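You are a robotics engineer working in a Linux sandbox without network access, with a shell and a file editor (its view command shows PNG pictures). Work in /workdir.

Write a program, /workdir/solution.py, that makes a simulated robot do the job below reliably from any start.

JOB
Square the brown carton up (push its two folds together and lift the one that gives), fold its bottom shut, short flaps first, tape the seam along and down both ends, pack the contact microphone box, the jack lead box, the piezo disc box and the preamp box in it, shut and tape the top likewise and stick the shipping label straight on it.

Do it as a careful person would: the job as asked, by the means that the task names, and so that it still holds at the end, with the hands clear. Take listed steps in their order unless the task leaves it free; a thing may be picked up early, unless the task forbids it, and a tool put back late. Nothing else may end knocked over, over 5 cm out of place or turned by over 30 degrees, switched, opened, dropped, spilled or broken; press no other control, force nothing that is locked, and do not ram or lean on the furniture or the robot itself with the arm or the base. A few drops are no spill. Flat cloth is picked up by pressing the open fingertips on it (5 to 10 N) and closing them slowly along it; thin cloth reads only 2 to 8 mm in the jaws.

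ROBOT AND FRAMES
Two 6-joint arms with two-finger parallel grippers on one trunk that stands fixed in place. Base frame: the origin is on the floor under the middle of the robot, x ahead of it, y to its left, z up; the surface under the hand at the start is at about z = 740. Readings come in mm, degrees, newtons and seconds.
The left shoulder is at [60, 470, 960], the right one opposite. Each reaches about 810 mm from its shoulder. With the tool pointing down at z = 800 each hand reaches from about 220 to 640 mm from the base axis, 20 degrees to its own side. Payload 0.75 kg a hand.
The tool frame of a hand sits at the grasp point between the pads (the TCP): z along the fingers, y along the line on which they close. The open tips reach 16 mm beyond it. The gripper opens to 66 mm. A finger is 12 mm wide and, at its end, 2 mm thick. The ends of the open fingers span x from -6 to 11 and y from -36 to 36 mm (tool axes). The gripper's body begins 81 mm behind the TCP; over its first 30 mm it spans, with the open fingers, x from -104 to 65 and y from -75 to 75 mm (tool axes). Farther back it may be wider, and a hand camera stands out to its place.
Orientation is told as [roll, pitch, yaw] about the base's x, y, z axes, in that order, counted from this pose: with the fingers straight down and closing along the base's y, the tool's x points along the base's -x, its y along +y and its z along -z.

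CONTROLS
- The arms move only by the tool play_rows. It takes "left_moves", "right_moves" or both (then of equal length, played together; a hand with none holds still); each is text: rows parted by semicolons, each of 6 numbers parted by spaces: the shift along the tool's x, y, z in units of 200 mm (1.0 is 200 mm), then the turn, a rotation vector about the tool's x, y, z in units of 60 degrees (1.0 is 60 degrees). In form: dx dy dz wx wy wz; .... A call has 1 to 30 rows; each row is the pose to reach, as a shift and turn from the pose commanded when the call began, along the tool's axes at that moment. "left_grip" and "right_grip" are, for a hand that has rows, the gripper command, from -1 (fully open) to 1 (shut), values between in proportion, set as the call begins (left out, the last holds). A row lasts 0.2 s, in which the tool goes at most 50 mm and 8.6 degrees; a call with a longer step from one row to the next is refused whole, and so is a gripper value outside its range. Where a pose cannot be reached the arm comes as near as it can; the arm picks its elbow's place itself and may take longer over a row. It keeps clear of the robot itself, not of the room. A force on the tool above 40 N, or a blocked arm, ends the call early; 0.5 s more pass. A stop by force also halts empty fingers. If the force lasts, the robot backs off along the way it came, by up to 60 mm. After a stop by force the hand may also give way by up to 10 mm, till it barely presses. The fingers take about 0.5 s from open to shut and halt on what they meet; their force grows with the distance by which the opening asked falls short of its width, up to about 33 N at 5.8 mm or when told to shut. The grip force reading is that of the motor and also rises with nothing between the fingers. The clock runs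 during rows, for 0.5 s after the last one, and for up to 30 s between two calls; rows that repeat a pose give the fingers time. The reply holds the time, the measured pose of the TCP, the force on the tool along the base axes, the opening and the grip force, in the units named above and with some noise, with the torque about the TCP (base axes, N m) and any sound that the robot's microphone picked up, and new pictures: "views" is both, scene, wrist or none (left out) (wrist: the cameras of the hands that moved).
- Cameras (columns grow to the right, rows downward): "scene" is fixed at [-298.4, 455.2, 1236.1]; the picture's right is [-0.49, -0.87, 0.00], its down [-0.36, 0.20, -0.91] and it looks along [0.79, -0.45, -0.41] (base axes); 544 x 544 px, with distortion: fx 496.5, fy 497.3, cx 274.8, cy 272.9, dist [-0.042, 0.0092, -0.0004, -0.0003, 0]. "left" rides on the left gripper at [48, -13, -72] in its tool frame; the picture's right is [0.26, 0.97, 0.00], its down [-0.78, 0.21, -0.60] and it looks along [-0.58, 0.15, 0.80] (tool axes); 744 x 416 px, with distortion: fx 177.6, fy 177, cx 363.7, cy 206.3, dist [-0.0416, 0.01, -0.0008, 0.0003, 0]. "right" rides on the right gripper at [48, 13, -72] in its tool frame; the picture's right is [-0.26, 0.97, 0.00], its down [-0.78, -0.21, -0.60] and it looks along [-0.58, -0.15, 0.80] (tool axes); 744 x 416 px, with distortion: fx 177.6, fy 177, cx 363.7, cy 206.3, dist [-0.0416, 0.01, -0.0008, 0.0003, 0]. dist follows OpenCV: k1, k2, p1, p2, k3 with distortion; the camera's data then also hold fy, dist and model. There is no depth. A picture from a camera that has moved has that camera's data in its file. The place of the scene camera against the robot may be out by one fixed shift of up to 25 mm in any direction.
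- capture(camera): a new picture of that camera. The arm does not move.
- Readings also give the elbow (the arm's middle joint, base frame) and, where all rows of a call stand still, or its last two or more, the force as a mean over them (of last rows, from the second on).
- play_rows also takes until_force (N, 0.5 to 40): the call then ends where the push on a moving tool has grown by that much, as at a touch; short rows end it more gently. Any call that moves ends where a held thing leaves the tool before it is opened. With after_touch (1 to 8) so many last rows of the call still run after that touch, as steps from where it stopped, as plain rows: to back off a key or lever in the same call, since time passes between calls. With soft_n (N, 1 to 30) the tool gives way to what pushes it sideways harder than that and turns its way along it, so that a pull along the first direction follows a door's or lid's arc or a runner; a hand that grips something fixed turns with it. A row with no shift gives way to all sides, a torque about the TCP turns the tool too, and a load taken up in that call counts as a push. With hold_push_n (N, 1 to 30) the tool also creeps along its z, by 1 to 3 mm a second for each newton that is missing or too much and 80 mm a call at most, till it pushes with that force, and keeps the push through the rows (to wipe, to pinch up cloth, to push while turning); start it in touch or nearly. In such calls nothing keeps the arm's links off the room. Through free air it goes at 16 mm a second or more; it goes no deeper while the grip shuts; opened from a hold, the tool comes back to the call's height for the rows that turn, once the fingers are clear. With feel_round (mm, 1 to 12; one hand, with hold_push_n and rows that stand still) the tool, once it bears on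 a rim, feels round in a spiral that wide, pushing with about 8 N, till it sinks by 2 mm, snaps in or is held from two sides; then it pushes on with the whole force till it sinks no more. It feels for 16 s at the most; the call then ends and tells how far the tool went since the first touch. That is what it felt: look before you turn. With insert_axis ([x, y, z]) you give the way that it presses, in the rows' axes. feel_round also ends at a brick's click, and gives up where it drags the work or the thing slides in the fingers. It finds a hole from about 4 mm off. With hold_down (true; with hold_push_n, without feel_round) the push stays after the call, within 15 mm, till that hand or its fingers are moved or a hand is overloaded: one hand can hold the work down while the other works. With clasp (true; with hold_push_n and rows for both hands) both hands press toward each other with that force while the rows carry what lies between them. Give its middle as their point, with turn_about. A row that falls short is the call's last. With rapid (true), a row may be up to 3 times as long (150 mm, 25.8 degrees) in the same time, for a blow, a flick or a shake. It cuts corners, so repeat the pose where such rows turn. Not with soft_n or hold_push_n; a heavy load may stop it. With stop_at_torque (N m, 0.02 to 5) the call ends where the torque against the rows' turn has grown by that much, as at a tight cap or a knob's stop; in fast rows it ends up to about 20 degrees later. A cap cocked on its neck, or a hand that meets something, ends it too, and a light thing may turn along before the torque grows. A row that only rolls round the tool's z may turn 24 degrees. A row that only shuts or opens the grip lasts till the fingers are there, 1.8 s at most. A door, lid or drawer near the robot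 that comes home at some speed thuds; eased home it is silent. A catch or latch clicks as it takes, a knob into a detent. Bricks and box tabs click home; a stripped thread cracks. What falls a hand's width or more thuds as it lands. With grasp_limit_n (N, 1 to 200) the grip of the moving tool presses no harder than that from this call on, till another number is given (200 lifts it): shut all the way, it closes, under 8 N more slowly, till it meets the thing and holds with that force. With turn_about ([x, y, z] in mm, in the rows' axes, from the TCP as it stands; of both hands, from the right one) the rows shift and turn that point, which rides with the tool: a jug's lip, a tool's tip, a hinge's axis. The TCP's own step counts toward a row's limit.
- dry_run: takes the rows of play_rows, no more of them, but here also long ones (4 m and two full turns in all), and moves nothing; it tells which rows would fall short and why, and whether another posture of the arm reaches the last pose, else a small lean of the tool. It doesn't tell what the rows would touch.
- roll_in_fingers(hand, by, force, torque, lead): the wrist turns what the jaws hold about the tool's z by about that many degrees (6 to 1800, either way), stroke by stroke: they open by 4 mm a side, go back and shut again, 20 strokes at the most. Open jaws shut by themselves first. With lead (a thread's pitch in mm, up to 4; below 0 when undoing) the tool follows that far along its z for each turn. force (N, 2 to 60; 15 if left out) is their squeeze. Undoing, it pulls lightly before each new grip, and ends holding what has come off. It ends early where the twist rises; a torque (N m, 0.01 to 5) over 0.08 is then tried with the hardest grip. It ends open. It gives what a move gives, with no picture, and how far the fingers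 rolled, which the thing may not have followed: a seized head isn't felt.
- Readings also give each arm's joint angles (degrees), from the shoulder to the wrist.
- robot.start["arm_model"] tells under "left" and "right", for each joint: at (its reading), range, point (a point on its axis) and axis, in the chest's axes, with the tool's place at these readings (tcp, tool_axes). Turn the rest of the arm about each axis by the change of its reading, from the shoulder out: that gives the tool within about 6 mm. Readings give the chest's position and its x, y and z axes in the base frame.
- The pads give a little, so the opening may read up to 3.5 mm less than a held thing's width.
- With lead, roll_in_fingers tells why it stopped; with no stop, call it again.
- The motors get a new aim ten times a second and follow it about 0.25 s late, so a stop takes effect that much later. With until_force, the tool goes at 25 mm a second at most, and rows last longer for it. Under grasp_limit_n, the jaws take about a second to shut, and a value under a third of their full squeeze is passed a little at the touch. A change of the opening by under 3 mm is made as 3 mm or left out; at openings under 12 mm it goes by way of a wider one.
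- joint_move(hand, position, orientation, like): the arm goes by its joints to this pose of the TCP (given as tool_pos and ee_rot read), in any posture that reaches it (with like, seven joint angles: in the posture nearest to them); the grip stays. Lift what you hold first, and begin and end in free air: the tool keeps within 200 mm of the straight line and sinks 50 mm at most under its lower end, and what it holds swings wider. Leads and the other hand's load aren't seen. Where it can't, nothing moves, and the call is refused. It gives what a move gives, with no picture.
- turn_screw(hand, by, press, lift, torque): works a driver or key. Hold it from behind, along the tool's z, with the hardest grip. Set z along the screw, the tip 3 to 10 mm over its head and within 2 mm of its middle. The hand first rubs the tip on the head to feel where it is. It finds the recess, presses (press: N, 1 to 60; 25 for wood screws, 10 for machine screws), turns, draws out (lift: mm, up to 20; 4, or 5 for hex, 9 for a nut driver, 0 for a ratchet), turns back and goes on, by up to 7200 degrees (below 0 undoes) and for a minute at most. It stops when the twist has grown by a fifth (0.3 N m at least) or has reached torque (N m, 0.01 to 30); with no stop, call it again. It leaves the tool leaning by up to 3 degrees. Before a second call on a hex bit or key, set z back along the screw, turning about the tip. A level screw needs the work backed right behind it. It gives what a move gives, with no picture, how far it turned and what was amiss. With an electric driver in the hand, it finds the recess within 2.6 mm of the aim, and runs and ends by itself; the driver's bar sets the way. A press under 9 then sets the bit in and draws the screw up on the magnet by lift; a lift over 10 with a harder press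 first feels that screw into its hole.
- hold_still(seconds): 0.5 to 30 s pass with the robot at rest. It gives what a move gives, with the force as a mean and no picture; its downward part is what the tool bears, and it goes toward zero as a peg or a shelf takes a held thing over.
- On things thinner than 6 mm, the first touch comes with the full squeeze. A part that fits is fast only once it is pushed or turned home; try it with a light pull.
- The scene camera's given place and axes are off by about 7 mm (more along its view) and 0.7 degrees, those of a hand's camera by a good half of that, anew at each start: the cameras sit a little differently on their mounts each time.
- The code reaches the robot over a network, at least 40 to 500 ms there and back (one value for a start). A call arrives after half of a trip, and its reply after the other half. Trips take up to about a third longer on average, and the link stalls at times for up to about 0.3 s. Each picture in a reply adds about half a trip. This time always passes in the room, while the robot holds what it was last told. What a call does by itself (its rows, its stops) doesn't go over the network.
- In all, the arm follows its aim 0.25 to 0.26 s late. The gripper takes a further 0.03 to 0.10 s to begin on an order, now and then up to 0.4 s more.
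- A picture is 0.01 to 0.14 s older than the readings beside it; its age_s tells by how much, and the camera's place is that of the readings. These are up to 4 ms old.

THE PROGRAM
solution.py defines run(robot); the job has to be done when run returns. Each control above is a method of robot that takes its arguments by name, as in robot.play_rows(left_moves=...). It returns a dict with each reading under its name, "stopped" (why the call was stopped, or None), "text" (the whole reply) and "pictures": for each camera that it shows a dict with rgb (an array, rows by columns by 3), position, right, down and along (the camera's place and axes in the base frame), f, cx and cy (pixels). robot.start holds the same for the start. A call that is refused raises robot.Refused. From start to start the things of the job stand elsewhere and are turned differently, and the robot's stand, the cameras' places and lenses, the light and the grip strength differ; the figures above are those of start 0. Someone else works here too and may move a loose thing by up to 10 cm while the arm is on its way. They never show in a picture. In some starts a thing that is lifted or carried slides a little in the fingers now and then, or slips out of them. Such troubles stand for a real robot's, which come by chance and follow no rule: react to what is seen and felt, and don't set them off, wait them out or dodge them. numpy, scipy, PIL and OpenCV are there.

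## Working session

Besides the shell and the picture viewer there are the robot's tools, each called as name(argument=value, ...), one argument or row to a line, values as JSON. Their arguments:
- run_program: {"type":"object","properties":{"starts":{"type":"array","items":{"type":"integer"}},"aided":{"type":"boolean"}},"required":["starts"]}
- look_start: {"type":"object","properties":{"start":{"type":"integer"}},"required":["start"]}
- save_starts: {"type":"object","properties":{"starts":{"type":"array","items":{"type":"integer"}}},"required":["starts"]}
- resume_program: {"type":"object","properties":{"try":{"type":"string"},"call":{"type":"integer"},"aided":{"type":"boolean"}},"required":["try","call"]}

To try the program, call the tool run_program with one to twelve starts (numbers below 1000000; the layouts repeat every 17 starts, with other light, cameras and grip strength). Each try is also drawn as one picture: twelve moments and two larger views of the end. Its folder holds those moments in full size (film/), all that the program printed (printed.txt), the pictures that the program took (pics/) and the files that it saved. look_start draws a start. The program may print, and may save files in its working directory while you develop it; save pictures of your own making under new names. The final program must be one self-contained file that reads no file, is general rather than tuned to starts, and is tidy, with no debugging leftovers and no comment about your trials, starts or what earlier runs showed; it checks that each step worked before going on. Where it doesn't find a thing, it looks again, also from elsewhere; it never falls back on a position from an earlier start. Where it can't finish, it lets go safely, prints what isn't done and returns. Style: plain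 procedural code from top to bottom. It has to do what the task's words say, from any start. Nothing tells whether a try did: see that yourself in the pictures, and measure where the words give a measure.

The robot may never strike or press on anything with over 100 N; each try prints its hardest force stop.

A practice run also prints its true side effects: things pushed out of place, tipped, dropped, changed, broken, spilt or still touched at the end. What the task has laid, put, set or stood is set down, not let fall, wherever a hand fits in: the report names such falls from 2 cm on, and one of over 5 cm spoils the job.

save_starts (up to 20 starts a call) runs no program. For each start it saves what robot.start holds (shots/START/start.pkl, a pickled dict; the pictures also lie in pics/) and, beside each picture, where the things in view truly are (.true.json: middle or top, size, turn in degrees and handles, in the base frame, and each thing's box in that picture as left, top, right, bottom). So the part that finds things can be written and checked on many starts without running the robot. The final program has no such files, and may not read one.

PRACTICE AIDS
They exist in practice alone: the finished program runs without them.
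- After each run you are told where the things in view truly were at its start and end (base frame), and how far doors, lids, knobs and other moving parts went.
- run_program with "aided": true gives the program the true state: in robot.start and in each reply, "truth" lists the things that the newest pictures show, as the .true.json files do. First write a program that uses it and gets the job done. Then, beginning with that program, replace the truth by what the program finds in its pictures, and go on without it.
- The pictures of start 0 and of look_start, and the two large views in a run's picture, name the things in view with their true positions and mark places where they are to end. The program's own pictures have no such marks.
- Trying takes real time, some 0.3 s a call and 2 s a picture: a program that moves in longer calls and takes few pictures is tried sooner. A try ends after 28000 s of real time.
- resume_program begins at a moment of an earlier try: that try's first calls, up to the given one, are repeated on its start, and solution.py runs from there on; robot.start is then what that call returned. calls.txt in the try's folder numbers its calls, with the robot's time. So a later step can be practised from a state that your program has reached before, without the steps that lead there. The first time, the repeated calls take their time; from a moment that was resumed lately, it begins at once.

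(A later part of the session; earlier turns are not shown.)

```bash
cd /workdir && cat src/5see.py src/6find.py
```

```text
# ---------------------------------------------------------------- seeing

HUES = {"carton": [(36, 16, 0.16)], "gun": [(0, 13, 0.3), (29, 10, 0.58)], "contact microphone box": [(148, 28, 0.2)],
        "jack lead box": [(212, 22, 0.27)], "piezo disc box": [(53, 11, 0.42)], "preamp box": [(357, 16, 0.2)]}
OPPONENTS = V((0.12, 0.2, 0.06), (1, -1, 0), (0.5, 0.5, -1))


def ramp(x, low, high):
    return np.clip((x - low) / (high - low), 0, 1)


def likeness(name, rgb):
    """From 0 to 1, how much each pixel of a picture has the thing's colour."""
    hue, saturation, value = np.moveaxis(cv2.cvtColor(rgb.astype(np.float32), cv2.COLOR_RGB2HSV), -1, 0)
    if name == "label":
        return ramp(value, 130, 200) * ramp(saturation, 0.25, 0.13)
    saturation = saturation * (1 + ramp(value, 225, 250))
    return ramp(value, 12, 35) * np.max([ramp(np.abs(wrap(hue - middle)), 1.4 * width, 0.8 * width)
                                         * ramp(saturation, 0.7 * least, 1.3 * least) for middle, width, least in HUES[name]], axis=0)


def eye(view):
    """The calibrated place and axes of the camera that took a view."""
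    c = view["camera"]
    p, R = fk(c, view["arms"][c][0] + S["offset"][c]) if c in HANDS else (ZERO, np.eye(3))
    place, axes = S["seat"][c]
    return p + R @ (place + S["mount"][c][:3]), R @ axes @ spin(S["mount"][c][3:])


def project(view, points):
    p, R = eye(view)
    local = (points - p) @ R
    x, y = np.moveaxis(np.clip(local[..., :2] / np.maximum(local[..., 2:], 1e-3), -3, 3), -1, 0)
    (k1, k2, p1, p2, k3), r2, K = view["dist"], x * x + y * y, view["lens"]
    gain = 1 + r2 * (k1 + r2 * (k2 + r2 * k3))
    return np.stack([K[0, 2] + K[0, 0] * (x * gain + 2 * p1 * x * y + p2 * (r2 + 2 * x * x)),
                     K[1, 2] + K[1, 1] * (y * gain + 2 * p2 * x * y + p1 * (r2 + 2 * y * y))], axis=-1)


def rays(view, pixels):
    flat = cv2.undistortPoints(pixels.reshape(-1, 1, 2).astype(float), view["lens"], view["dist"])[:, 0]
    ways = np.c_[flat, np.ones(len(flat))] @ eye(view)[1].T
    return ways / np.linalg.norm(ways, axis=1)[:, None]


def sample(image, pixels, outside=0):
    return cv2.remap(image, pixels.astype(np.float32), None, cv2.INTER_LINEAR, borderValue=outside)


def cast(origin, ways, solids):
    """How far each ray goes before it meets one of the solids."""
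    normals, offsets, firsts = solids
    slope = ways @ normals.T + 1e-12
    t = (offsets - normals @ origin) / slope
    enter = np.maximum.reduceat(np.where(slope < 0, t, -1e9), firsts, axis=1)
    leave = np.minimum.reduceat(np.where(slope > 0, t, 1e9), firsts, axis=1)
    return np.where((enter < leave) & (enter > 0), enter, 1e4).min(axis=1)


def mask(view):
    """Note how far each pixel of a view sees before the robot is in the way; gives the pixels that see the table."""
    size = view["rgb"].shape
    grid = np.mgrid[1.5:size[0]:4, 1.5:size[1]:4][::-1].transpose(1, 2, 0)
    origin, ways, body, parts = eye(view)[0], rays(view, grid), [], FIXTURES[1:]
    for h, (angles, width) in view["arms"].items():
        parts += finger_parts(fk(h, angles + S["offset"][h]), width)
        if h != view["camera"]:
            body += list(balls(h, angles + S["offset"][h], width)[2 * len(FINGER_BALLS):] - np.r_[origin, -5])
    body = np.array(body)
    along = ways @ body[:, :3].T
    meets = (along > 0) & (np.sum(body[:, :3] ** 2, axis=1) - along ** 2 < body[:, 3] ** 2)
    free = np.minimum(np.where(meets, along, 1e4).min(axis=1), cast(origin, ways, planes(parts)))
    view["free"] = cv2.resize(cv2.erode(free.reshape(grid.shape[:2]), np.ones((3, 3))), size[1::-1],
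                              interpolation=cv2.INTER_NEAREST).astype(np.float32)
    return grid.reshape(-1, 2)[cast(origin, ways, planes(FIXTURES[:1])) < free]


def snap(camera):
    """A picture, white-balanced on the grey mat, with what it takes to place its camera."""
    reply = S["robot"].capture(camera=camera)
    picture = reply["pictures"][camera]
    if camera not in S["seat"]:
        p, R = reading(camera) if camera in HANDS else (ZERO, np.eye(3))
        S["seat"][camera] = (R.T @ (picture["position"] - p),
                             R.T @ np.column_stack([picture["right"], picture["down"], picture["along"]]))
    view = dict(camera=camera, arms={h: (motors(h), opening(h)) for h in HANDS},
                rgb=np.array(picture["rgb"], np.float32), dist=np.array(picture.get("dist", np.zeros(5)), float),
                lens=V((picture["f"], 0, picture["cx"]), (0, picture.get("fy", picture["f"]), picture["cy"]), (0, 0, 1)))
    columns, rows = mask(view).astype(int).T
    colours = view["rgb"][rows, columns]
    grey = colours[(np.ptp(colours, axis=1) < 0.27 * colours.max(axis=1)) & (colours.max(axis=1) < 240)
                   & (colours.min(axis=1) > 70) & (colours[:, 2] > 0.87 * colours[:, 0])]
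    S["cast"].setdefault(camera, [np.ones((1, 3))]).append(grey / grey.mean(axis=1, keepdims=True))
    view["rgb"] /= np.median(np.vstack(S["cast"][camera][:12]), axis=0)
    keep_shot(camera, reply)  #dbg
    return view


def contour(name, view, alone=False):
    """The edge points of a thing that a view shows as the border of a coloured face.

    Gives their numbers, their pixels, the way out of the face, and whether the thing ends there.
    """
    parts, origin = parts_of(name, WORLD[name]), eye(view)[0]
    points = edge_points(parts)
    ways = np.vstack([shape["ways"] @ R.T for shape, p, R in parts])
    normals = np.vstack([shape["normals"][shape["faces"]] @ R.T for shape, p, R in parts])
    distance = np.linalg.norm(points - origin, axis=1)
    sight = (points - origin) / distance[:, None]
    shown = (np.sum(normals * sight[:, None], axis=2) < 0) & np.vstack([shape["broad"][shape["faces"]] for shape, p, R in parts])
    pixels = project(view, points)
    if alone:
        clear = cast(origin, sight, planes(parts)) > distance - 3
    else:
        clear = np.minimum(cast(origin, sight, obstacles(props=False)), sample(view["free"], pixels[None])[0]) > distance - 3
    ids = np.flatnonzero((shown.sum(axis=1) == 1) & clear)
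    if not len(ids):
        return ids, pixels[ids], pixels[ids], clear[ids]
    pixels, outward = pixels[ids], normals[ids, shown[ids, 0].astype(int)]
    out = (project(view, points[ids] + ways[ids]) - pixels) @ V((0, 1), (-1, 0))
    out *= (np.sign(np.sum(out * (project(view, points[ids] + outward) - pixels), axis=1)) / (np.linalg.norm(out, axis=1) + 1e-9))[:, None]
    inside, outside = (cast(origin, rays(view, pixels + k * out), planes(parts)) < distance[ids] + 400 for k in (-3, 4))
    return ids[inside], pixels[inside], out[inside], ~outside[inside]


def edges_near(name, view, pixels, out, scale, span=10):
    """Across each contour point: where colour edges lie (in steps of `scale` pixels) and how well they suit."""
    across = np.arange(-span - 3, span + 4) * scale
    image = cv2.GaussianBlur(view["rgb"], (0, 0), 0.5 * scale)
    lines = pixels[:, None] + across[:, None] * out[:, None]
    beside = (out @ V((0, 1), (-1, 0)))[:, None] * 1.5 * scale
    colours = sum(sample(image, lines + k * beside) for k in (-1, 0, 1)) / 3
    like, shades = likeness(name, colours), colours @ OPPONENTS.T
    step = np.linalg.norm(shades[:, 2:] - shades[:, :-2], axis=2)
    before, here, after = step[:, 1:-3], step[:, 2:-2], step[:, 3:-1]
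    inside, outside = np.maximum(like[:, :-6], like[:, 1:-5]), np.minimum(like[:, 5:-1], like[:, 6:])
    seen = sample(view["free"], lines) > 150
    suit = (here > before) * (here >= after) * here / (here + 15) * inside * (1 - 0.65 * outside) * seen[:, :-6] * seen[:, 6:]
    return np.arange(-span, span + 1) + np.clip(0.5 * (after - before) / (2 * here - after - before + 1e-6), -0.5, 0.5), suit


def refine(names, views, unknowns, scales):
    """Fit unknowns, each (holder, key, spread), so that the things' edges lie on those in the views."""
    spreads, total = V(*[spread for holder, key, spread in unknowns]), np.zeros(len(unknowns))
    for scale in scales:
        seen = [(name, view, *contour(name, view)[:3]) for name in names for view in views]
        seen = [entry for entry in seen if len(entry[2])]
        if not seen:
            return

        def across():
            points = {name: edge_points(parts_of(name, WORLD[name])) for name in names}
            return np.concatenate([np.sum((project(view, points[name][ids]) - pixels) * out, axis=1)
                                   for name, view, ids, pixels, out in seen]) / scale

        slopes = []
        for holder, key, spread in unknowns:
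            holder[key] += 0.01 * spread
            slopes.append(across() / 0.01)
            holder[key] -= 0.01 * spread
        J, change = np.transpose(slopes), np.zeros(len(unknowns))
        places, suit = map(np.vstack, zip(*[edges_near(name, view, pixels, out, scale) for name, view, ids, pixels, out in seen]))
        for width in (4.5, 3.5, 2.6, 2, 1.5, 1.2, 1.2):
            weights = suit * np.exp(-0.5 * ((places - (J @ change)[:, None]) / width) ** 2)
            weights /= (weights.sum(axis=1, keepdims=True) + 0.25) * 2 * width ** 2
            change = np.linalg.solve((J.T * weights.sum(axis=1)) @ J + np.eye(len(unknowns)),
                                     J.T @ np.sum(weights * places, axis=1) - total)
        total += change
        for (holder, key, spread), amount in zip(unknowns, change * spreads):
            holder[key] += amount


def matches(name, views, scale=1):
    """For each point of a thing's visible outline, whether it lies on a suitable edge."""
    found = []
    for view in views:
        ids, pixels, out, ends = contour(name, view)
        if ends.any():
            found += list(edges_near(name, view, pixels[ends], out[ends], scale, 2)[1].max(axis=1) > 0.15)
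    return np.array(found)


def support(name, views):
    found = matches(name, views)
    return found.sum() / (len(found) + 6)


def try_angles(flap, views):
    """Set a flap of the carton to the angle that suits the views, if that is clearly better than its present one."""
    c, scores = WORLD["carton"], {}
    for angle in (c[flap], *range(-70, 100, 8)):
        c[flap] = angle
        scores.setdefault(angle, np.sum(matches("carton", views, 2) - 0.7) + (0 if scores else 4))
    c[flap] = max(scores, key=scores.get)


def search(name, views, radius, turns):
    """The places (x, y, phi) round a thing's present one where its outline best parts its colour from the rest."""
    thing, step = WORLD[name], max(radius / 22, 5)
    shifts = np.mgrid[-radius:radius + 1:step, -radius:radius + 1:step, 0:1].reshape(3, -1).T
    maps = [cv2.GaussianBlur(np.where(view["free"] > 300, likeness(name, view["rgb"]), 0).astype(np.float32), (0, 0), 1.5)
            for view in views]
    first, found = thing["phi"], []
    for turn in turns:
        thing["phi"] = first + turn
        points, score = edge_points(parts_of(name, thing)), np.zeros(len(shifts))
        for view, like in zip(views, maps):
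            origin = eye(view)[0]
            ids, pixels, out, ends = contour(name, view, alone=True)
            if ends.any():
                pick = np.flatnonzero(ends)[::1 + ends.sum() // 60]
                moved = points[ids[pick]] + shifts[:, None]
                margin = out[pick] * (1.4 * step * view["lens"][0, 0] / np.linalg.norm(moved - origin, axis=2))[..., None]
                pixels = project(view, moved)
                seen = sample(view["free"], pixels + margin) > 300
                score += np.mean(seen * (sample(like, pixels - margin) - sample(like, pixels + margin)), axis=1)
        found += [(score[i], V(thing["x"], thing["y"], thing["phi"]) + shifts[i]) for i in np.argsort(-score)[:30]]
    thing["phi"], best = first, []
    for score, place in sorted(found, key=lambda entry: -entry[0]):
        if all(norm(place - other_place) > 25 for other_place in best):
            best.append(place)
    return best[:3]


# ---------------------------------------------------------------- finding things

LOOSE = dict(x=8, y=8, z=4, phi=10, roll=7, pitch=7)
FLAT = dict(x=8, y=8, z=1.5, phi=6)
LYING = dict(x=8, y=8, phi=4, theta=6)
UPRIGHT = dict(x=8, y=8, z=1, phi=5, theta=5, upper0=8, upper1=8, upper2=8, upper3=8)
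SHUT = dict(x=4, y=4, phi=2, sway=4)
CALIBRATION_VIEWS = ((280, 0, 70, 0), (250, -50, 55, -40), (270, 55, 60, 70), (300, 25, 42, -80), (250, -30, 50, 110),
                     (270, 70, 50, 0), (280, -60, 60, 40), (210, 0, 62, -110), (330, 10, 38, 25))
COVERS = {"gun": V((80, 25, 0, 58), (140, -15, 0, 36), (180, -28, 0, 32), (-45, 0, 0, 20), (-92, 0, 0, 20)),
          "label": V((-30, 0, 0, 42), (30, 0, 0, 42))}
OTHER_VIEWS = ((300, 0, 70), (290, -60, 55), (290, 60, 55))


def middle_of(name):
    return np.mean([p for shape, p, R in parts_of(name, WORLD[name])], axis=0)


def unknowns_of(name, spreads):
    return [(WORLD[name], key, spread) for key, spread in spreads.items()]


def locate(name, views, spreads, radius=130):
    """Update a thing's pose from the views: near its last place, else within the radius. Tells whether it showed."""
    thing, last = WORLD[name], dict(WORLD[name])

    def attempt(x, y, phi):
        thing.update(last, x=x, y=y, phi=phi)
        refine([name], views, unknowns_of(name, spreads), (5, 3, 2, 1, 1)["base" not in thing:])
        flaps = {key: thing[key] for key in spreads if key.startswith("upper")}
        for flap in flaps:
            try_angles(flap, views)
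        if any(thing[flap] != flaps[flap] for flap in flaps):
            refine([name], views, unknowns_of(name, spreads), (3, 2, 1, 1))
        return support(name, views), dict(thing)

    tries = [attempt(last["x"], last["y"], last["phi"])]
    if tries[0][0] < 0.75 and radius:
        thing.update(last)
        turns = range(-90, 90, 15) if name in BOXES else range(-40, 41, 8)
        tries += [attempt(*place) for place in search(name, views, radius, turns)]
    share, best = max(tries, key=lambda entry: entry[0])
    thing.update(best)  #dbg
    report(name, views, share, len(tries))  #dbg
    thing.update(best if share > 0.55 else last)
    return share > 0.55


def find(name, spreads, hands=HANDS):
    """Go and look at a thing, from other sides too if it does not show."""
    views = []
    for standpoint in OTHER_VIEWS:
        turn_to({h: (middle_of(name) + 30 * SIDE[h] * EY * (len(hands) - 1), *standpoint) for h in hands})
        views = views[-3:] + [snap(camera) for camera in (*hands, "scene")]
        if locate(name, views, spreads, 130 if len(views) <= 3 else 250):
            return WORLD[name]
    raise Failed("the %s is not to be seen" % name)


def carry(h, name, grasp):
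    """Note that a hand holds a thing, at the pose `grasp` in the tool's frame."""
    (p, R), cover = grasp, COVERS.get(name, V((0, 0, 0, 48)))
    S["grasp"][h], S["held"][h] = grasp, np.c_[p + cover[:, :3] @ R.T, cover[:, 3]]
    if name == "gun":
        S["load"][h], S["contact"][h] = (3.5, p + R @ V(70, 16, 0)), p + R @ ROLLER


def empty(h):
    S["held"][h], S["load"][h], S["contact"][h] = np.zeros((0, 4)), (0.0, ZERO), 16 * EZ


def bring(h, pose):
    """The tool pose that brings what the hand holds to a pose."""
    p, R = S["grasp"][h]
    return pose[0] - pose[1] @ R.T @ p, pose[1] @ R.T


def look_in_hand(h, name, spreads, cameras):
    """Measure how a thing sits in the hand. Tells whether it showed."""
    (p, R), (place, axes) = where(h), S["grasp"][h]
    WORLD[name] = dict(base=(p + R @ place, R @ axes), x=0, y=0, z=0, phi=0, roll=0, pitch=0)
    empty(h)
    shown = locate(name, [snap(camera) for camera in cameras], spreads, 0)
    place, axes = pose_of(WORLD.pop(name))
    carry(h, name, (R.T @ (place - p), R.T @ axes))
    return shown


def calibrate():
    """Find the flat carton, and from many looks at it the joints' offsets and the cameras' mounts."""
    S["props"] = [(block(600, 1400, 160), V(500, 0, TABLE), np.eye(3))]
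    WORLD["carton"] = dict(x=450, y=0, z=0, phi=90, theta=2, tilt=0, lower=0, sway=0, upper0=0, upper1=0, upper2=0, upper3=0)
    swing({h: parked(h) for h in HANDS}, {h: 66 for h in HANDS})
    unknowns = unknowns_of("carton", dict(x=15, y=15, phi=5))
    unknowns += [(S["offset"][h], i, spread) for h in HANDS for i, spread in enumerate((1, 0.5, 0.5, 3, 2, 3))]
    unknowns += [(S["mount"][c], i, spread) for c in S["mount"]
                 for i, spread in enumerate(np.repeat((4, 0.3) if c in HANDS else (12, 0.7), 3))]
    for attempt in range(3):
        views = [snap("scene")]
        if not locate("carton", views, dict(x=15, y=15, phi=5), 220):
            find("carton", dict(x=15, y=15, phi=5))
        target = middle_of("carton")
        S["props"][1:] = [(LEAFLET, level(target, TABLE), np.eye(3))]
        for i in range(len(CALIBRATION_VIEWS)):
            turn_to({h: (target + 70 * SIDE[h] * EY, *CALIBRATION_VIEWS[i - 3 * (h == "left")]) for h in HANDS[::(-1) ** i]})
            views += [snap(h) for h in HANDS]
        for scales in ((6, 4, 3, 2), (1, 1, 1)):
            refine(["carton"], views, unknowns, scales)
            for view in views:
                mask(view)
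        for h in HANDS:
            resync(h)
        if np.percentile([support("carton", [view]) for view in views], 15) > 0.6:
            return
        for values in (*S["offset"].values(), *S["mount"].values()):
            values[:] = 0
    raise Failed("the cameras do not agree on the carton")


def survey():
    """Find the boxes on the carton's left, and the tape gun and the label on its right."""
    target, views = middle_of("carton"), []
    for standpoint in OTHER_VIEWS:
        turn_to({"left": (target + 330 * EY, *standpoint), "right": (target - 360 * EY + 30 * EZ, *standpoint)})
        views += [snap(h) for h in HANDS]
    views.append(snap("scene"))
    S["props"] = S["props"][1:]
    guesses = [(name, 310, TABLE + 6 + size[2] / 2, LOOSE) for name, size in BOXES.items()]
    for name, aside, z, spreads in guesses + [("gun", -290, TABLE + 29, FLAT), ("label", -430, TABLE + 75, FLAT)]:
        WORLD[name] = dict(x=target[0], y=target[1] + aside, z=z, phi=0, roll=0, pitch=0)
        if not locate(name, views, spreads, 230):
            find(name, spreads, HANDS[aside < 0:][:1])
    label = WORLD["label"]
    S["props"].append((block(118, 120, 148), level(middle_of("label"), TABLE) + 26 * heading(label["phi"]), about_z(label["phi"])))
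```

```bash
cd /workdir && cat src/7carton.py src/8tape.py
```

```text
# ---------------------------------------------------------------- squaring and folding the carton

BENCH = (385.0, -25.0)


def glide(poses, keys, n=6, pushes=None, **options):
    """Move the hands through poses(*key) along the keys; pushes(*key) gives the forces wanted at each key."""
    paths = [poses(*key) for key in between(keys, n)]
    forces = [pushes(*key) for key in between(keys, n)] if pushes else None
    return play({h: [entry[h] for entry in paths] for h in paths[0]}, push=forces, **options)


def withdraw(hands, by):
    """Let go of any push and move the hands away."""
    for h in hands:
        resync(h)
    go({h: shifted(aim(h), by) for h in hands}, 15)


def paths_of(poses, keys):
    return {h: [poses(*key)[h] for key in keys] for h in poses(*keys[0])}


def headroom(paths, width, *but):
    """How far the hands, without their fingers, keep from the room and the things along the paths; -99 if out of reach."""
    plans, solids = {h: trace(h, path) for h, path in paths.items()}, planes(FIXTURES + things_about(*but))
    if not all(plans.values()):
        return -99
    return min(gaps(balls(h, q, width)[2 * len(FINGER_BALLS):], solids).min() for h, plan in plans.items() for q in plan)


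def things_about(*but):
    return S["props"] + [part for name in WORLD if name not in but for part in parts_of(name, WORLD[name])]


def spread_tube(force):
    """Push the two folds together, lift the right one and, if it gives, swing it well up so that the tube stays open."""
    c = WORLD["carton"]
    u, w, flat = heading(c["phi"]), heading(c["phi"] - 90), c["theta"]
    corner = V(c["x"], c["y"], TABLE) - (LONG - SHORT * cosd(flat)) / 2 * u
    edges = {"left": V(-1.5, 0, 16), "right": V(-5.5, 0, 4)}

    def poses(lane, theta, gap, lift, lean_left, lean_right, *forces):
        left = frame(-u * sind(lean_left) - EZ * cosd(lean_left), u)
        right = frame(u * sind(lean_right) - EZ * cosd(lean_right), -u)
        foot = corner + lane * w + lift * EZ
        return {"left": (foot + (LONG + gap) * u + 10 * sind(lean_left) * EZ - left @ edges["left"], left),
                "right": (foot - (SHORT * cosd(theta) + gap) * u + (7 + SHORT * sind(theta)) * EZ - right @ edges["right"], right)}

    def pushes(*key):
        return {"left": -key[-2] * u - key[-1] * EZ, "right": key[-2] * u}

    def room(lane):
        hands = poses(lane, flat, 5, 0, 25, -2)
        return min(distance_between(finger_parts(pose, 0), things_about("carton")) for pose in hands.values())

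    def span():
        return norm(np.subtract(*[where(h)[0] + where(h)[1] @ edges[h] for h in HANDS]))

    lane = max(range(-36, 37, 6), key=lambda lane: min(room(lane), 10) - abs(lane) / 20)
    log("lane %d room %.0f" % (lane, room(lane)))  #dbg
    down, push, lift, swing_up, back = ([(lane, *key) for key in keys] for keys in (
        [(flat, 5, 70, 25, -2, 0, 0), (flat, 5, 14, 25, -2, 0, 0)],
        [(flat, 5, 0, 25, -2, 0, 2), (flat, 0, 0, 25, -2, 4, 4), (flat, 0, 0, 25, -2, force, 5)],
        [(flat + 4, 0, 0, 25, -2, force, 5), (flat + 10, 0, 0, 25, -2, force, 5), (flat + 24, 0, 0, 25, -2, 0.6 * force, 4)],
        [(48, 0, 0, 27, 3, 5, 3), (66, 0, 0, 30, 8, 2, 2), (44, 0, 0, 27, 3, 0, 0), (22, 0, 0, 25, -2, 0, 0), (22, 6, 10, 25, -2, 0, 0)],
        [(flat, 0, 0, 25, -2, 5, 2), (flat, 3, 0, 25, -2, 0, 0)]))
    reach(paths_of(poses, down + push + lift + swing_up), {h: 0 for h in HANDS})
    glide(poses, down, 5)
    settle(HANDS)
    if glide(poses, down[-1:] + push, 4, pushes) and span() > LONG + SHORT - 8:
        before = span()
        show("pushed %.1f" % before)  #dbg
        if glide(poses, push[-1:] + lift, 5, pushes):
            show("lifted %.1f" % span())  #dbg
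            gave = 4 < before - span() < 30
            glide(poses, lift[-1:] + (swing_up if gave else back), 6, pushes)
            if gave:
                c.update(zip("xy", corner + (LONG - SHORT * cosd(20)) / 2 * u), theta=20)
    withdraw(HANDS, 70 * EZ)


def stand_up():
    """Pinch the upper layer's near flap and swing the tube upright about its far end."""
    c = WORLD["carton"]
    start, height = V(c["x"], c["y"], TABLE) + (DEEP / 2 + FLAP) * heading(c["phi"] - 90), 5 + SHORT * sind(c["theta"])
    end = V(BENCH[0] - 25, np.clip(c["y"], -62, BENCH[1]), TABLE)

    def poses(tilt, lift, back):
        share = (tilt / 90) ** 2
        R = about_z((c["phi"] - 90) * (1 - share))
        flap = R @ about_y(45 + tilt / 2)
        hinge = start + (end - start) * share + lift * EZ + R @ about_y(tilt) @ V(-DEEP - FLAP, 0, height)
        return {"right": (hinge - (FLAP - 8) * flap[:, 0] - back * R[:, 0], frame(flap @ heading(50), flap @ heading(-40)))}

    path = [(0, 10, 20), (0, -38, 20), (0, -38, 0), (0, 0, 0), (20, 6, 0), (45, 10, 0), (70, 14, 0), (90, 14, 0), (90, -2, 0)]
    log("room %.0f" % headroom(paths_of(poses, path), 62, "carton"))  #dbg
    swing({"left": parked("left"), "right": posture("right", paths_of(poses, path)["right"])}, {"right": 62})
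    if glide(poses, path[:3], 5):
        show("in")  #dbg
        glide(poses, path[2:4], 3, grips={"right": 0})
        stay(["right"])
        show("shut")  #dbg
        if opening("right") > 1 and glide(poses, path[3:], 6):
            show("stood")  #dbg
            c.update(x=end[0] + CARD + SHORT / 2 * sind(c["theta"]), y=end[1], z=TABLE + FLAP + DEEP / 2, phi=90, tilt=90)
    grip(["right"], 40)
    withdraw(["right"], -55 * aim("right")[1][:, 2])


def twist_square(beyond):
    """Hold both short flaps, turn them past square against the creases' spring, and back."""
    c = WORLD["carton"]

    def poses(x, y, phi, theta, lift):
        out = heading(phi + theta - 90)
        return {h: (V(x, y, c["z"] + DEEP / 2 + FLAP - 12 + lift) + SIDE[h] * (104 * heading(phi) + 1.5 * out),
                    frame(-EZ, heading(phi + theta))) for h in HANDS}

    now, (x, y) = (c["x"], c["y"], c["phi"], c["theta"]), BENCH
    keys = [(*now, 36), (*now, 22), (*now, 0), (*now, 10), (x, y, 90, (c["theta"] + 90) / 2, 10), (x, y, 92, 90, 10), (x, y, 95, beyond, 10),
            (x, y, 100, 88, 10), (x, y, 100, 88, -2), (x, y, 100, 88, 40)]
    reach(paths_of(poses, keys), {h: 32 for h in HANDS})
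    settle(HANDS)
    glide(poses, keys[:3], 4)
    grip(HANDS, 0)
    show("pinched")  #dbg
    if min(map(opening, HANDS)) > 1:
        glide(poses, keys[2:7], 8)
        show("twisted")  #dbg
        glide(poses, keys[6:9], 8)
        c.update(x=x, y=y, phi=100, theta=88)
    grip(HANDS, 40)
    go({h: shifted(aim(h), 40 * EZ) for h in HANDS}, 12)


def crease_short_flaps(place):
    """Fold both short flaps in and pinch their creases, so that they stay down; carry the carton to (x, y, phi) by them."""
    c = WORLD["carton"]

    def poses(x, y, phi, lift, left, right, radius, width, lean):
        hands = {}
        for h, angle in zip(HANDS, (left, right)):
            out = SIDE[h] * heading(phi)
            hinge = V(x, y, c["z"] + DEEP / 2 - 4 + lift) + LONG / 2 * out
            up, side = EZ * cosd(lean) + out * sind(lean), out * cosd(lean) - EZ * sind(lean)
            hands[h] = tip(on_flap(hinge, out, angle, radius, 4) + width / 2 * side, frame(-up, heading(phi + 90)))
        return hands

    now, rest = (c["x"], c["y"], c["phi"], 0), np.minimum(V(c["upper1"], c["upper3"]) - 12, 60)
    pinch, there = (156, 156, 33, 20, 22), (*place, 0)
    keys = [(*now, *rest, 100, 66, 25), (*now, *rest, 58, 66, 25), (*now, *(rest + 90) / 2, 52, 66, 25), (*now, 90, 90, 46, 66, 25),
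            (*now, 120, 120, 40, 66, 25), (*now, *pinch), (*now[:3], 6, *pinch), (*place, 6, *pinch), (*there, *pinch),
            (*there, 110, 110, 42, 66, 25), (*there, 60, 60, 55, 66, 25), (*there, 45, 45, 85, 66, 25)]
    log("room %.0f" % headroom(paths_of(poses, keys), 66, "carton"))  #dbg
    reach(paths_of(poses, keys), {h: 66 for h in HANDS})
    glide(poses, keys[:6], 5)
    grip(HANDS, pinch[3], 4)
    show("creased")  #dbg
    glide(poses, keys[5:9], 7)
    grip(HANDS, 66, 2)
    glide(poses, keys[8:], 4)
    c.update(zip(("x", "y", "phi"), place), upper1=95, upper3=95)


def on_flap(hinge, out, angle, radius, above):
    return hinge + radius * (EZ * cosd(angle) - out * sind(angle)) + above * (out * cosd(angle) + EZ * sind(angle))


def carton_top():
    """The middle of the carton's top, the way to its left end and the way to its back."""
    c = WORLD["carton"]
    return V(c["x"], c["y"], c["z"] + DEEP / 2), heading(c["phi"]), heading(c["phi"] - 90)


def shut_long_flaps(force):
    """Fold the front flap with the right hand and the back flap with the left, which then holds both down.

    The left hand first braces the back flap low down, with about the force that a flap takes.
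    """
    top, u, v = carton_top()
    right, left = frame(v * sind(42) - EZ * cosd(42), u), frame(-EZ * cosd(40) - u * sind(40), u)

    def poses(back, back_radius, front, front_radius, *forces):
        hinge = top + (SHORT + CARD) / 2 * v
        behind = on_flap(hinge, v, back, back_radius, 2) if back > 0 else on_flap(hinge, v, back, FLAP, 2) + (back_radius - FLAP) * EZ
        return {"left": tip(behind + max(back, 0) / 3.6 * u - 33 * v + 3.5 * EZ, left),
                "right": tip(on_flap(top - (SHORT + CARD) / 2 * v, -v, front, front_radius, 4) - max(front, 0) / 5 * u
                             - 33 * (v * cosd(42) + EZ * sind(42)), right)}

    back, front = (min(WORLD["carton"][flap], 0) - 8 for flap in ("upper0", "upper2"))
    low, first = 40 - back / 7, min(-max(back, front) / 14, 2.5)
    keys = [(back, 110, front, 115, 0, 0, 0), (back, low, front, 57, 0, 0, 0), (back * 0.6, low, front * 0.6, 57, first, 0, 0),
            (0, 41, 0, 57, first, 0, 0), (2, 40, 14, 57, force, 0, 0), (2, 40, 28, 58, force, 0, 2),
            (2, 40, 45, 56, 0.8 * force, 0, 4), (2, 40, 68, 50, 0.35 * force, 0, 5), (0, 40, 90, 45, 0.35 * force, 0, 8),
            (14, 44, 90, 45, force + 2, 0, 8), (28, 46, 90, 45, force + 2, 2, 8), (45, 46, 90, 45, force, 4, 8),
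            (68, 45, 90, 45, 2.5, 7, 8), (90, 44, 90, 45, 0, 10, 8), (90, 44, 90, 45, 0, 16, 0)]
    log("room %.0f" % headroom(paths_of(poses, keys), 66, "carton"))  #dbg
    reach(paths_of(poses, keys), {h: 66 for h in HANDS})
    settle(HANDS)
    for part in (keys[:4], keys[3:9], keys[8:]):
        glide(poses, part, 4 + 2 * (part[0] == keys[0]), lambda *key: {"left": -key[4] * v - key[5] * EZ, "right": key[4] * v - key[6] * EZ})
        show("long")  #dbg
    go({"right": shifted(aim("right"), 70 * (EZ - v))}, 15)
    WORLD["carton"].update(upper0=90, upper1=92, upper2=90, upper3=92)
    locate("carton", [snap(camera) for camera in (*HANDS, "scene")], dict(SHUT, upper0=3, upper2=3), 0)
    return min(WORLD["carton"]["upper0"], WORLD["carton"]["upper2"]) > 80


# ---------------------------------------------------------------- taping

GUN_IN_HAND = dict(x=5, y=1, z=3, phi=1.5, roll=1.5, pitch=4)
TAIL = 52


def take_gun():
    """Grip the gun's handle next to the roll and lift it. Gives the pose in which it lay."""
    p, R = rest = pose_of(find("gun", FLAT, ["right"]))
    grasp = (p - 2 * EZ, R @ frame(V(sind(32), 0, -cosd(32)), EX))
    reach({"right": [shifted(grasp, 65 * EZ), grasp, shifted(grasp, 200 * EZ)]}, {"right": 54})
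    settle(["right"])
    go({"right": grasp}, 14)
    grip(["right"], 0, 4)
    show("gun", ["right"])  #dbg
    hanging = frame(V(sind(36.5), 0, -cosd(36.5)), EX).T
    del WORLD["gun"]
    carry("right", "gun", (hanging @ V(0, 0, 2), hanging))
    go({"right": shifted(grasp, 120 * EZ)}, 12)
    return rest


def return_gun(rest):
    """Lay the gun down where it lay."""
    down = bring("right", rest)
    reach({"right": [shifted(down, 90 * EZ), down]})
    go({"right": shifted(down, 20 * EZ)}, 14)
    settle(["right"])
    go({"right": shifted(down, -2 * EZ)}, 5)
    show("gun down", ["right"])  #dbg
    empty("right")
    grip(["right"], 54)
    go({"right": shifted(down, 80 * EZ)}, 14)
    WORLD["gun"] = dict(zip("xyz", rest[0]), phi=bearing(rest[1][:, 0]), roll=0, pitch=0)


def tape_seam(press):
    """Roll the tape up the right end, along the seam and down the left end, and cut it there. The left hand holds the carton."""
    top, u, v = carton_top()
    wall, lid = LONG / 2 + CARD + 12, CARD / 2 + 12

    def poses(along, height, lean, *forces):
        top, u, v = carton_top()
        R = frame(-v, -EZ * cosd(lean) - u * sind(lean))
        return {"left": aim("left"), "right": bring("right", (top + along * u + height * EZ - R @ ROLLER, R))}

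    def pushes(along, height, lean, forward, down):
        return {"left": -(12 + press + min(abs(forward), 4) - down / 2) * EZ, "right": forward * u - down * EZ}

    def roll(keys, normal=None, n=5):
        for key in keys:
            glide(poses, [course[-1], key], n, pushes)
            course.append(key)
            true_roller("%4.0f %3.0f %3.0f" % key[:3], *carton_top()[:2])  #dbg
            if norm(touch_point("right") - aim("right")[0] - aim("right")[1] @ S["contact"]["right"]) > 40 or not holds("right", 22):
                raise Failed("the tape gun is held up")
            if normal is not None:
                correct("right", normal)

    course = [(-wall - 35, 30, -25, 0, 0)]
    go({"right": shifted(aim("right"), 80 * EZ)})
    reach({"right": paths_of(poses, course + [(-wall - 20, -TAIL, -40), (-wall, lid, -20), (0, lid, -12), (wall, lid, 45), (wall, -TAIL, 62), (wall, -TAIL, 30)])["right"]})
    settle(["right"])
    look_in_hand("right", "gun", GUN_IN_HAND, ("right", "scene"))
    log("grasp %s %s" % (S["grasp"]["right"][0].round(1), S["contact"]["right"].round(1)))  #dbg
    look_at_seam()
    S["heard"] = ""
    roll([(-wall - 22, -TAIL, -40, 0, 0)], ZERO, 9)
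    roll([(-wall - 10, -TAIL, -40, 0, 0)], ZERO, 3)
    roll([(-wall, -TAIL, -40, press, 0), (-wall, -32, -38, press, -2), (-wall, -12, -30, press, -2), (-wall, -6, -26, 4, -2)], u)
    felt = touch_point("right")
    for more in range(0, 20, 2):
        roll([(-wall + 4 + 1.5 * more, lid - 5 + 0.5 * more, -21, 2, -1)], n=3 if more else 5)
        if (touch_point("right") - felt) @ u > 15:
            break
    else:
        raise Failed("the tape gun does not get over the carton's edge")
    roll([(max(course[-1][0] + 8, -98), lid, -20, 1.5, 3)], n=3)
    roll([(-80, lid, -18, 1, press), (-55, lid, -16, 1, press + 1), (-30, lid, -15, 1, press + 1)], EZ)
    hold_from_behind(top, u, v)
    look_at_seam()
    roll([(5, lid, -12, 1, press + 1), (40, lid, -5, 1, press + 2), (70, lid, 12, 1, press + 1)], EZ, 7)
    look_at_seam()
    roll([(92, lid, 28, 0, press - 1)], EZ, 7)
    roll([(wall - 12, lid - 1, 40, -1, 3), (wall - 2, lid - 10, 48, -2, 1)], n=4)
    roll([(wall, -10, 55, -press, 0), (wall, -30, 59, -press, 2), (wall, -TAIL, 59, -press, 2)], u)
    whole = "rip" in S["heard"] and "snap" not in S["heard"]
    S["heard"] = ""
    for lean in (50, 42, 35, 28):
        if "snap" not in S["heard"]:
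            roll([(wall + max(40 - lean, 0) / 2.2, -TAIL, lean, -press / 2, 0)], u, 4)
    roll([(wall + 30, -TAIL + 10, min(course[-1][2], 35), 0, 0), (wall + 30, lid + 25, 15, 0, 0)], ZERO, 7)
    withdraw(["left"], 50 * EZ + 40 * v)
    return whole and "snap" in S["heard"]


def look_at_seam():
    locate("carton", [snap("scene"), snap("left")], SHUT, 0)


def hold_from_behind(top, u, v):
    """Move the left hand from the seam to the back flap, where it keeps the carton from sliding."""
    back = about_z(17) @ v
    side = tip(top + 15 * u + 56 * v + 4 * EZ, frame(-back * sind(52) - EZ * cosd(52), back))
    now = aim("left")
    S["push"]["left"] = ZERO
    go({"left": shifted(now, 20 * u + 25 * EZ)}, 8)
    go({"left": shifted(now, 60 * u + 50 * v + 45 * EZ)}, 18)
    go({"left": shifted(side, 25 * EZ + 10 * v)}, 18)
    path = line(aim("left"), side, evenly(4)) + [side] * 3
    play({"left": path}, push=[{"left": -force * EZ} for force in (0, 0, 0, 2, 7, 12, 14)])
    show("behind", ["left"])  #dbg
```

```bash
cd /workdir && cat src/90pack.py src/91label.py
```

```text
# ---------------------------------------------------------------- turning over and packing

SLOTS = {"contact microphone box": (35, 0, -15, 16, 0), "jack lead box": (-35, 0, 15, 16, 0),
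         "piezo disc box": (37, 90, 10, 12, 36), "preamp box": (-37, -90, -10, 12, 32)}
BOX_IN_HAND = dict(x=5, y=1, z=4, phi=2, roll=2, pitch=6)
FLOOR = TABLE + 7.5


def turn_over():
    """Cradle two opposite corners in the open jaws, lift the carton and roll it half a turn about that diagonal."""
    c, corner = WORLD["carton"], V(LONG / 2 + CARD, SHORT / 2 + CARD)
    skew, low = bearing(corner), TABLE + (CARD + DEEP) / 2

    def poses(x, y, z, diagonal, roll, gap, force):
        T, pitch, hands = spin(roll * heading(diagonal)), 32 * cosd(roll), {}
        for h in HANDS:
            out, up = SIDE[h] * T @ heading(diagonal + skew - 45), T @ EZ
            edge = V(x, y, z) - 28 * up + SIDE[h] * norm(corner) * heading(diagonal)
            hands[h] = tip(edge + out * (gap - 33 + 6 * abs(sind(pitch))), frame(-out * cosd(pitch) - up * sind(pitch), up))
        return hands

    def pushes(*key):
        return {h: -SIDE[h] * key[-1] * heading(key[3]) for h in HANDS}

    def span():
        return norm(np.subtract(*[where(h)[0] for h in HANDS])) - norm(np.subtract(*[aim(h)[0] for h in HANDS]))

    now, air, end = (c["x"], c["y"], c["z"], c["phi"] - skew, 0), (400, -15, 935, 100), (380, -12, low, 118, 180)
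    clasp = [(*np.add(now, (0, 0, 60, 0, 0)), 45, 0), (*now, 45, 0), (*now, 0, 0), (*now, 0, 10)]
    roll = [(*air, angle, 0, 10) for angle in range(0, 181, 15)]
    down = [(*np.add(end, (0, 0, z, 0, 0)), gap, force) for z, gap, force in ((18, 0, 10), (-5, 0, 10), (0, 0, 0), (16, 42, 0), (70, 46, 0))]
    why(paths_of(poses, clasp + roll + down), 66, "carton")  #dbg
    reach(paths_of(poses, clasp + roll + down), {h: 66 for h in HANDS})
    glide(poses, clasp, 6, pushes)
    show("clasp %.0f" % span())  #dbg
    glide(poses, clasp[-1:] + roll[:1], 8, pushes)
    show("up %.0f" % span())  #dbg
    glide(poses, roll, 2, pushes)
    show("rolled %.0f" % span())  #dbg
    glide(poses, roll[-1:] + down[:1], 13, pushes)
    glide(poses, down, 5, pushes)
    c.update(x=end[0], y=end[1], z=low, phi=end[3] - skew, lower=90, sway=0, upper0=0, upper1=0, upper2=0, upper3=0)


def spread_long_flaps(place):
    """Pinch the long flaps, turn the carton to (x, y, phi) by them, and bend them outward to make room for the hand."""
    c = WORLD["carton"]

    def poses(x, y, phi, lift, angle, radius, lean, along, width, *forces):
        hands = {}
        for h in HANDS:
            u, out = SIDE[h] * heading(phi), SIDE[h] * heading(phi - 90)
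            hinge = V(x, y, c["z"] + DEEP / 2 + lift) + (SHORT + CARD) / 2 * out + along * u
            up, side = EZ * cosd(lean) + out * sind(lean), out * cosd(lean) - EZ * sind(lean)
            hands[h] = tip(on_flap(hinge, out, angle, radius, -min(width, 2)) + width / 2 * side, frame(-up * cosd(20) - u * sind(20), u))
        return hands

    def pushes(*key):
        return {h: SIDE[h] * key[-2] * heading(key[2] - 90) - key[-1] * EZ for h in HANDS}

    now = (c["x"], c["y"], c["phi"])
    keys = [(*now, 0, 0, 105, 0, 45, 0, 0, 0), (*now, 0, 0, 50, 0, 45, 0, 0, 0), (*now, 6, 0, 50, 0, 45, 0, 0, 0), (*place, 6, 0, 50, 0, 45, 0, 0, 0)]
    keys += [(*place, *key) for key in (
        (-2, 0, 50, 0, 45, 0, 0, 0), (-2, -30, 50, 30, 45, 0, 0, 0), (-2, -30, 50, 30, 45, 30, 0, 0), (0, -38, 52, 28, 15, 30, 0, 1), (0, -60, 54, 28, 0, 30, 2, 4),
        (0, -85, 56, 25, 0, 30, 0, 5), (0, -105, 56, 15, 0, 30, -1, 5), (0, -60, 56, 15, 0, 30, 0, 0), (0, -25, 105, 15, 0, 30, 0, 0))]
    reach(paths_of(poses, keys), {h: 40 for h in HANDS})
    settle(HANDS)
    glide(poses, keys[:2], 5)
    grip(HANDS, 0)
    show("pinch")  #dbg
    if min(map(opening, HANDS)) < 1:
        grip(HANDS, 40)
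        withdraw(HANDS, 55 * EZ)
        return
    glide(poses, keys[1:3], 2)
    glide(poses, keys[2:4], 12)
    glide(poses, keys[3:6], 5)
    glide(poses, keys[5:7], 3, grips={h: 30 for h in HANDS})
    glide(poses, keys[6:], 6, pushes)
    c.update(zip(("x", "y", "phi"), place), upper0=-50, upper2=-50)


def pitched(roll, pitch):
    """Tool axes that point down, leaning about the x axis by roll and toward it by pitch."""
    return spin(roll * EX) @ frame(V(-sind(pitch), 0, -cosd(pitch)), EX)


def slot_pose(name):
    """The tool's pose that sets the held box down in its slot. The hand leans clear of the carton's wall."""
    (top, u, v), (across, turn, roll, pitch, under), (place, axes) = carton_top(), SLOTS[name], S["grasp"]["left"]
    R = about_z(bearing(u) + turn) @ pitched(roll, pitch)
    return level(top, FLOOR + under + np.abs(R @ axes)[2] @ BOXES[name] / 2) + across * v - R @ place, R


def box_grasp(name):
    """The tool's pose for the best grip across a box's width."""
    (p, R), height, choices = pose_of(WORLD[name]), BOXES[name][2], []
    for turn, roll, pitch in ((a, b, c) for a in (0, 180) for b in (0, -12, 12) for c in (6, 15, 24)):
        grasp = tip(p + R[:, 2] * (height / 2 - min(height - 9 - abs(roll) / 2, 22)), R @ about_z(turn) @ pitched(roll, pitch))
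        path = [shifted(grasp, -70 * grasp[1][:, 2]), grasp, shifted(grasp, 80 * EZ)]
        q = posture("left", path)
        if q is not None:
            room = min(headroom({"left": path}, 66, name), distance_between(finger_parts(grasp, 66), things_about(name)))
            choices.append((2 * min(room, 6) - abs(pitch - 15) / 3 - abs(roll) / 2 - abs(q[5]) / 30 + min(q[2] - 55, 0) / 2, grasp))
    if not choices:
        raise Failed("the %s is out of reach" % name)
    log("  grasp score %.0f" % max(c[0] for c in choices))  #dbg
    return max(choices, key=lambda choice: choice[0])[1]


def holds(h, width):
    return abs(opening(h) - width + 1) < 4


def pick_box(name):
    """Pick a box up with the left hand. Tells whether it is in the jaws."""
    h = "left"
    find(name, LOOSE, [h])
    for _ in range(3):
        grasp, (p, R) = box_grasp(name), pose_of(WORLD[name])
        held = R.T @ (grasp[0] - p), R.T @ grasp[1]
        reach({h: [shifted(grasp, -70 * grasp[1][:, 2]), grasp, shifted(grasp, 80 * EZ)]}, {h: 66})
        settle([h])
        if not locate(name, [snap(h), snap("scene")], LOOSE):
            return False
        if norm(middle_of(name) - p) < 10 and angle_between(pose_of(WORLD[name])[1], R) < 12:
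            break
    p, R = pose_of(WORLD[name])
    grasp = p + R @ held[0], R @ held[1]
    go({h: shifted(grasp, -35 * grasp[1][:, 2])}, 14)
    settle([h])
    if go({h: grasp}, 7):
        grip([h], 0, 6, grasp_limit_n=14)
    show("held", [h])  #dbg
    if not holds(h, BOXES[name][1]):
        grip([h], 66)
    withdraw([h], 80 * EZ)
    if not holds(h, BOXES[name][1]):
        return False
    carry(h, name, (grasp[1].T @ (p - grasp[0]), grasp[1].T @ R))
    del WORLD[name]
    return True


def put_box(name):
    """Set the held box down in its slot. Tells whether it was still in the jaws by then."""
    h, width, (across, turn) = "left", BOXES[name][1], SLOTS[name][:2]
    put, (top, u, v) = slot_pose(name), carton_top()
    above = level(top, 910) + 25 * u + across / 3 * v, put[1]
    reach({h: [above, put]})
    settle([h])
    look_in_hand(h, name, BOX_IN_HAND, [h, "right"])
    locate("carton", [snap(camera) for camera in ("right", "scene")], UPRIGHT)
    if holds(h, width):
        put = slot_pose(name)
        held = S["held"][h]; empty(h); why({h: [shifted(put, 50 * EZ), put]}, width + 7, *BOXES); S["held"][h] = held  #dbg
        go({h: shifted(put, -42 * put[1][:, 2] * cosd(turn) + 25 * EZ * abs(sind(turn)))}, 16)
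        settle([h])
        go({h: put}, 6)
        show("put", [h])  #dbg
    held, (p, R), (place, axes) = holds(h, width), where(h), S["grasp"][h]
    WORLD[name] = dict(zip("xy", p + R @ place), z=FLOOR + SLOTS[name][4] + BOXES[name][2] / 2, phi=bearing(R @ axes[:, 0]), roll=0, pitch=0)
    grip([h], width + 7, grasp_limit_n=200)
    empty(h)
    go({h: shifted(aim(h), -40 * put[1][:, 2])}, 10)
    go({h: above})
    locate(name, [snap(h), snap("right")], LOOSE, 0)
    return held
# ---------------------------------------------------------------- the label

LABEL_IN_HAND = dict(x=4, y=4, z=4, phi=5, roll=3, pitch=7)
NIP, DROOP, ASIDE = 47, 37, -35


def nip(at, phi, turn, pitch=25):
    """The pose of jaws that lie one above the other at a point of the label, whose length runs along phi."""
    return tip(at, about_z(phi) @ about_y(pitch) @ about_z(turn) @ frame(EX, -EY))


def pick_label():
    """Pinch the edge of the label that overhangs its feeder and peel it off. Gives the fingers' turn from its length."""
    label = find("label", FLAT, ["right"])
    phi, edge = label["phi"], middle_of("label") - NIP * heading(label["phi"])

    def poses(turn, pitch, back, up):
        return {"right": nip(edge - back * heading(phi) + up * EZ, phi, turn, pitch)}

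    def course(turn, pitch):
        return [(turn, pitch, *key) for key in ((24, 60), (20, 0), (0, -1), (8, 15))] + [(turn, 25, 22, 60), (turn, 25, -10, 140)]

    def merit(keys):
        return min(headroom(paths_of(poses, keys), 26, "label"), 12) - abs(keys[0][0] + 10) / 6 - keys[0][1] / 3

    keys = max((course(turn, pitch) for turn in range(-40, 1, 10) for pitch in (25, 31, 37)), key=merit)
    turn = keys[0][0]
    log("turn %d %d" % keys[0][:2]); why(paths_of(poses, keys), 26, "label")  #dbg
    reach(paths_of(poses, keys), {"right": 26})
    for part in (keys[:2], keys[1:3]):
        glide(poses, part, 5)
        settle(["right"])
    grip(["right"], 0, 4)
    show("nipped", ["right"]); true_label()  #dbg
    glide(poses, keys[2:], 7)
    (p, R), hanging = nip(ZERO, 0, turn), about_y(DROOP)
    carry("right", "label", (R.T @ (NIP * hanging[:, 0] - p), R.T @ hanging))
    del WORLD["label"]
    return turn


def lay_label(turn):
    """Hang the label over the front flap, set it straight, and lower it from its far end on."""
    top, u, v = carton_top()
    reach({"right": [nip(top + ASIDE * v + along * u + height * EZ, bearing(u), turn) for along, height in ((-28, 85), (-48, 12))]})
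    settle(["right"])
    for view in ((210, -14, 55), (260, 5, 60), (240, -30, 45)):
        turn_to({"left": (top + ASIDE * v + 40 * EZ, *view)})
        if look_in_hand("right", "label", LABEL_IN_HAND, ["left", "scene"]):
            break
    locate("carton", [snap("left"), snap("scene")], SHUT)
    (top, u, v), (p, R), (place, axes) = carton_top(), aim("right"), S["grasp"]["right"]
    R = about_z(wrap(bearing(u) + 90 - bearing(R @ axes[:, 1]))) @ R
    start = tip(top + (ASIDE - (R @ (place - 16 * EZ)) @ v) * v - 28 * u + 2 * EZ, R)
    go({"right": shifted(start, 75 * EZ)}, 8)
    settle(["right"], 1)
    true_label()  #dbg
    for back, height in ((0, 58), (-16, 30), (-20, 10)):
        go({"right": shifted(start, back * u + height * EZ)}, 5)
        true_label()  #dbg
    WORLD["label"] = dict(zip("xyz", top + ASIDE * v + 2 * EZ), phi=bearing(u), roll=0, pitch=0)


def press_label():
    """Pin the label with the left hand, draw the right one out, and press the label down all along."""
    top, u, v = carton_top()

    def poses(along, height, force):
        return {"left": tip(top + along * u + ASIDE * v + height * EZ, frame(-EZ * cosd(40) - u * sind(40), u))}

    def dab(along):
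        glide(poses, [(along, 16, 0), (along, 4, 0), (along, 4, 9), (along, 4, 9)], 3, lambda *key: {"left": -key[2] * EZ})

    empty("right")
    reach(paths_of(poses, [(25, 60, 0), (-48, 4, 0)]), {"left": 40})
    go(poses(20, 16, 0), 12)
    settle(["left"])
    dab(20)
    grip(["right"], 14)
    go({"right": shifted(aim("right"), -28 * u + 3 * EZ)}, 5)
    go({"right": shifted(aim("right"), -50 * u - 60 * v + 60 * EZ)}, 16)
    for last, along in zip((20, 50, 35, 5, -10, -24, -37), (50, 35, 5, -10, -24, -37, -50)):
        glide(poses, [(last, 4, 9), (last, 4, 0), (last, 18, 0), (along, 16, 0)], 2, lambda *key: {"left": -key[2] * EZ})
        dab(along)
        true_label()  #dbg
    withdraw(["left"], 70 * EZ)
```

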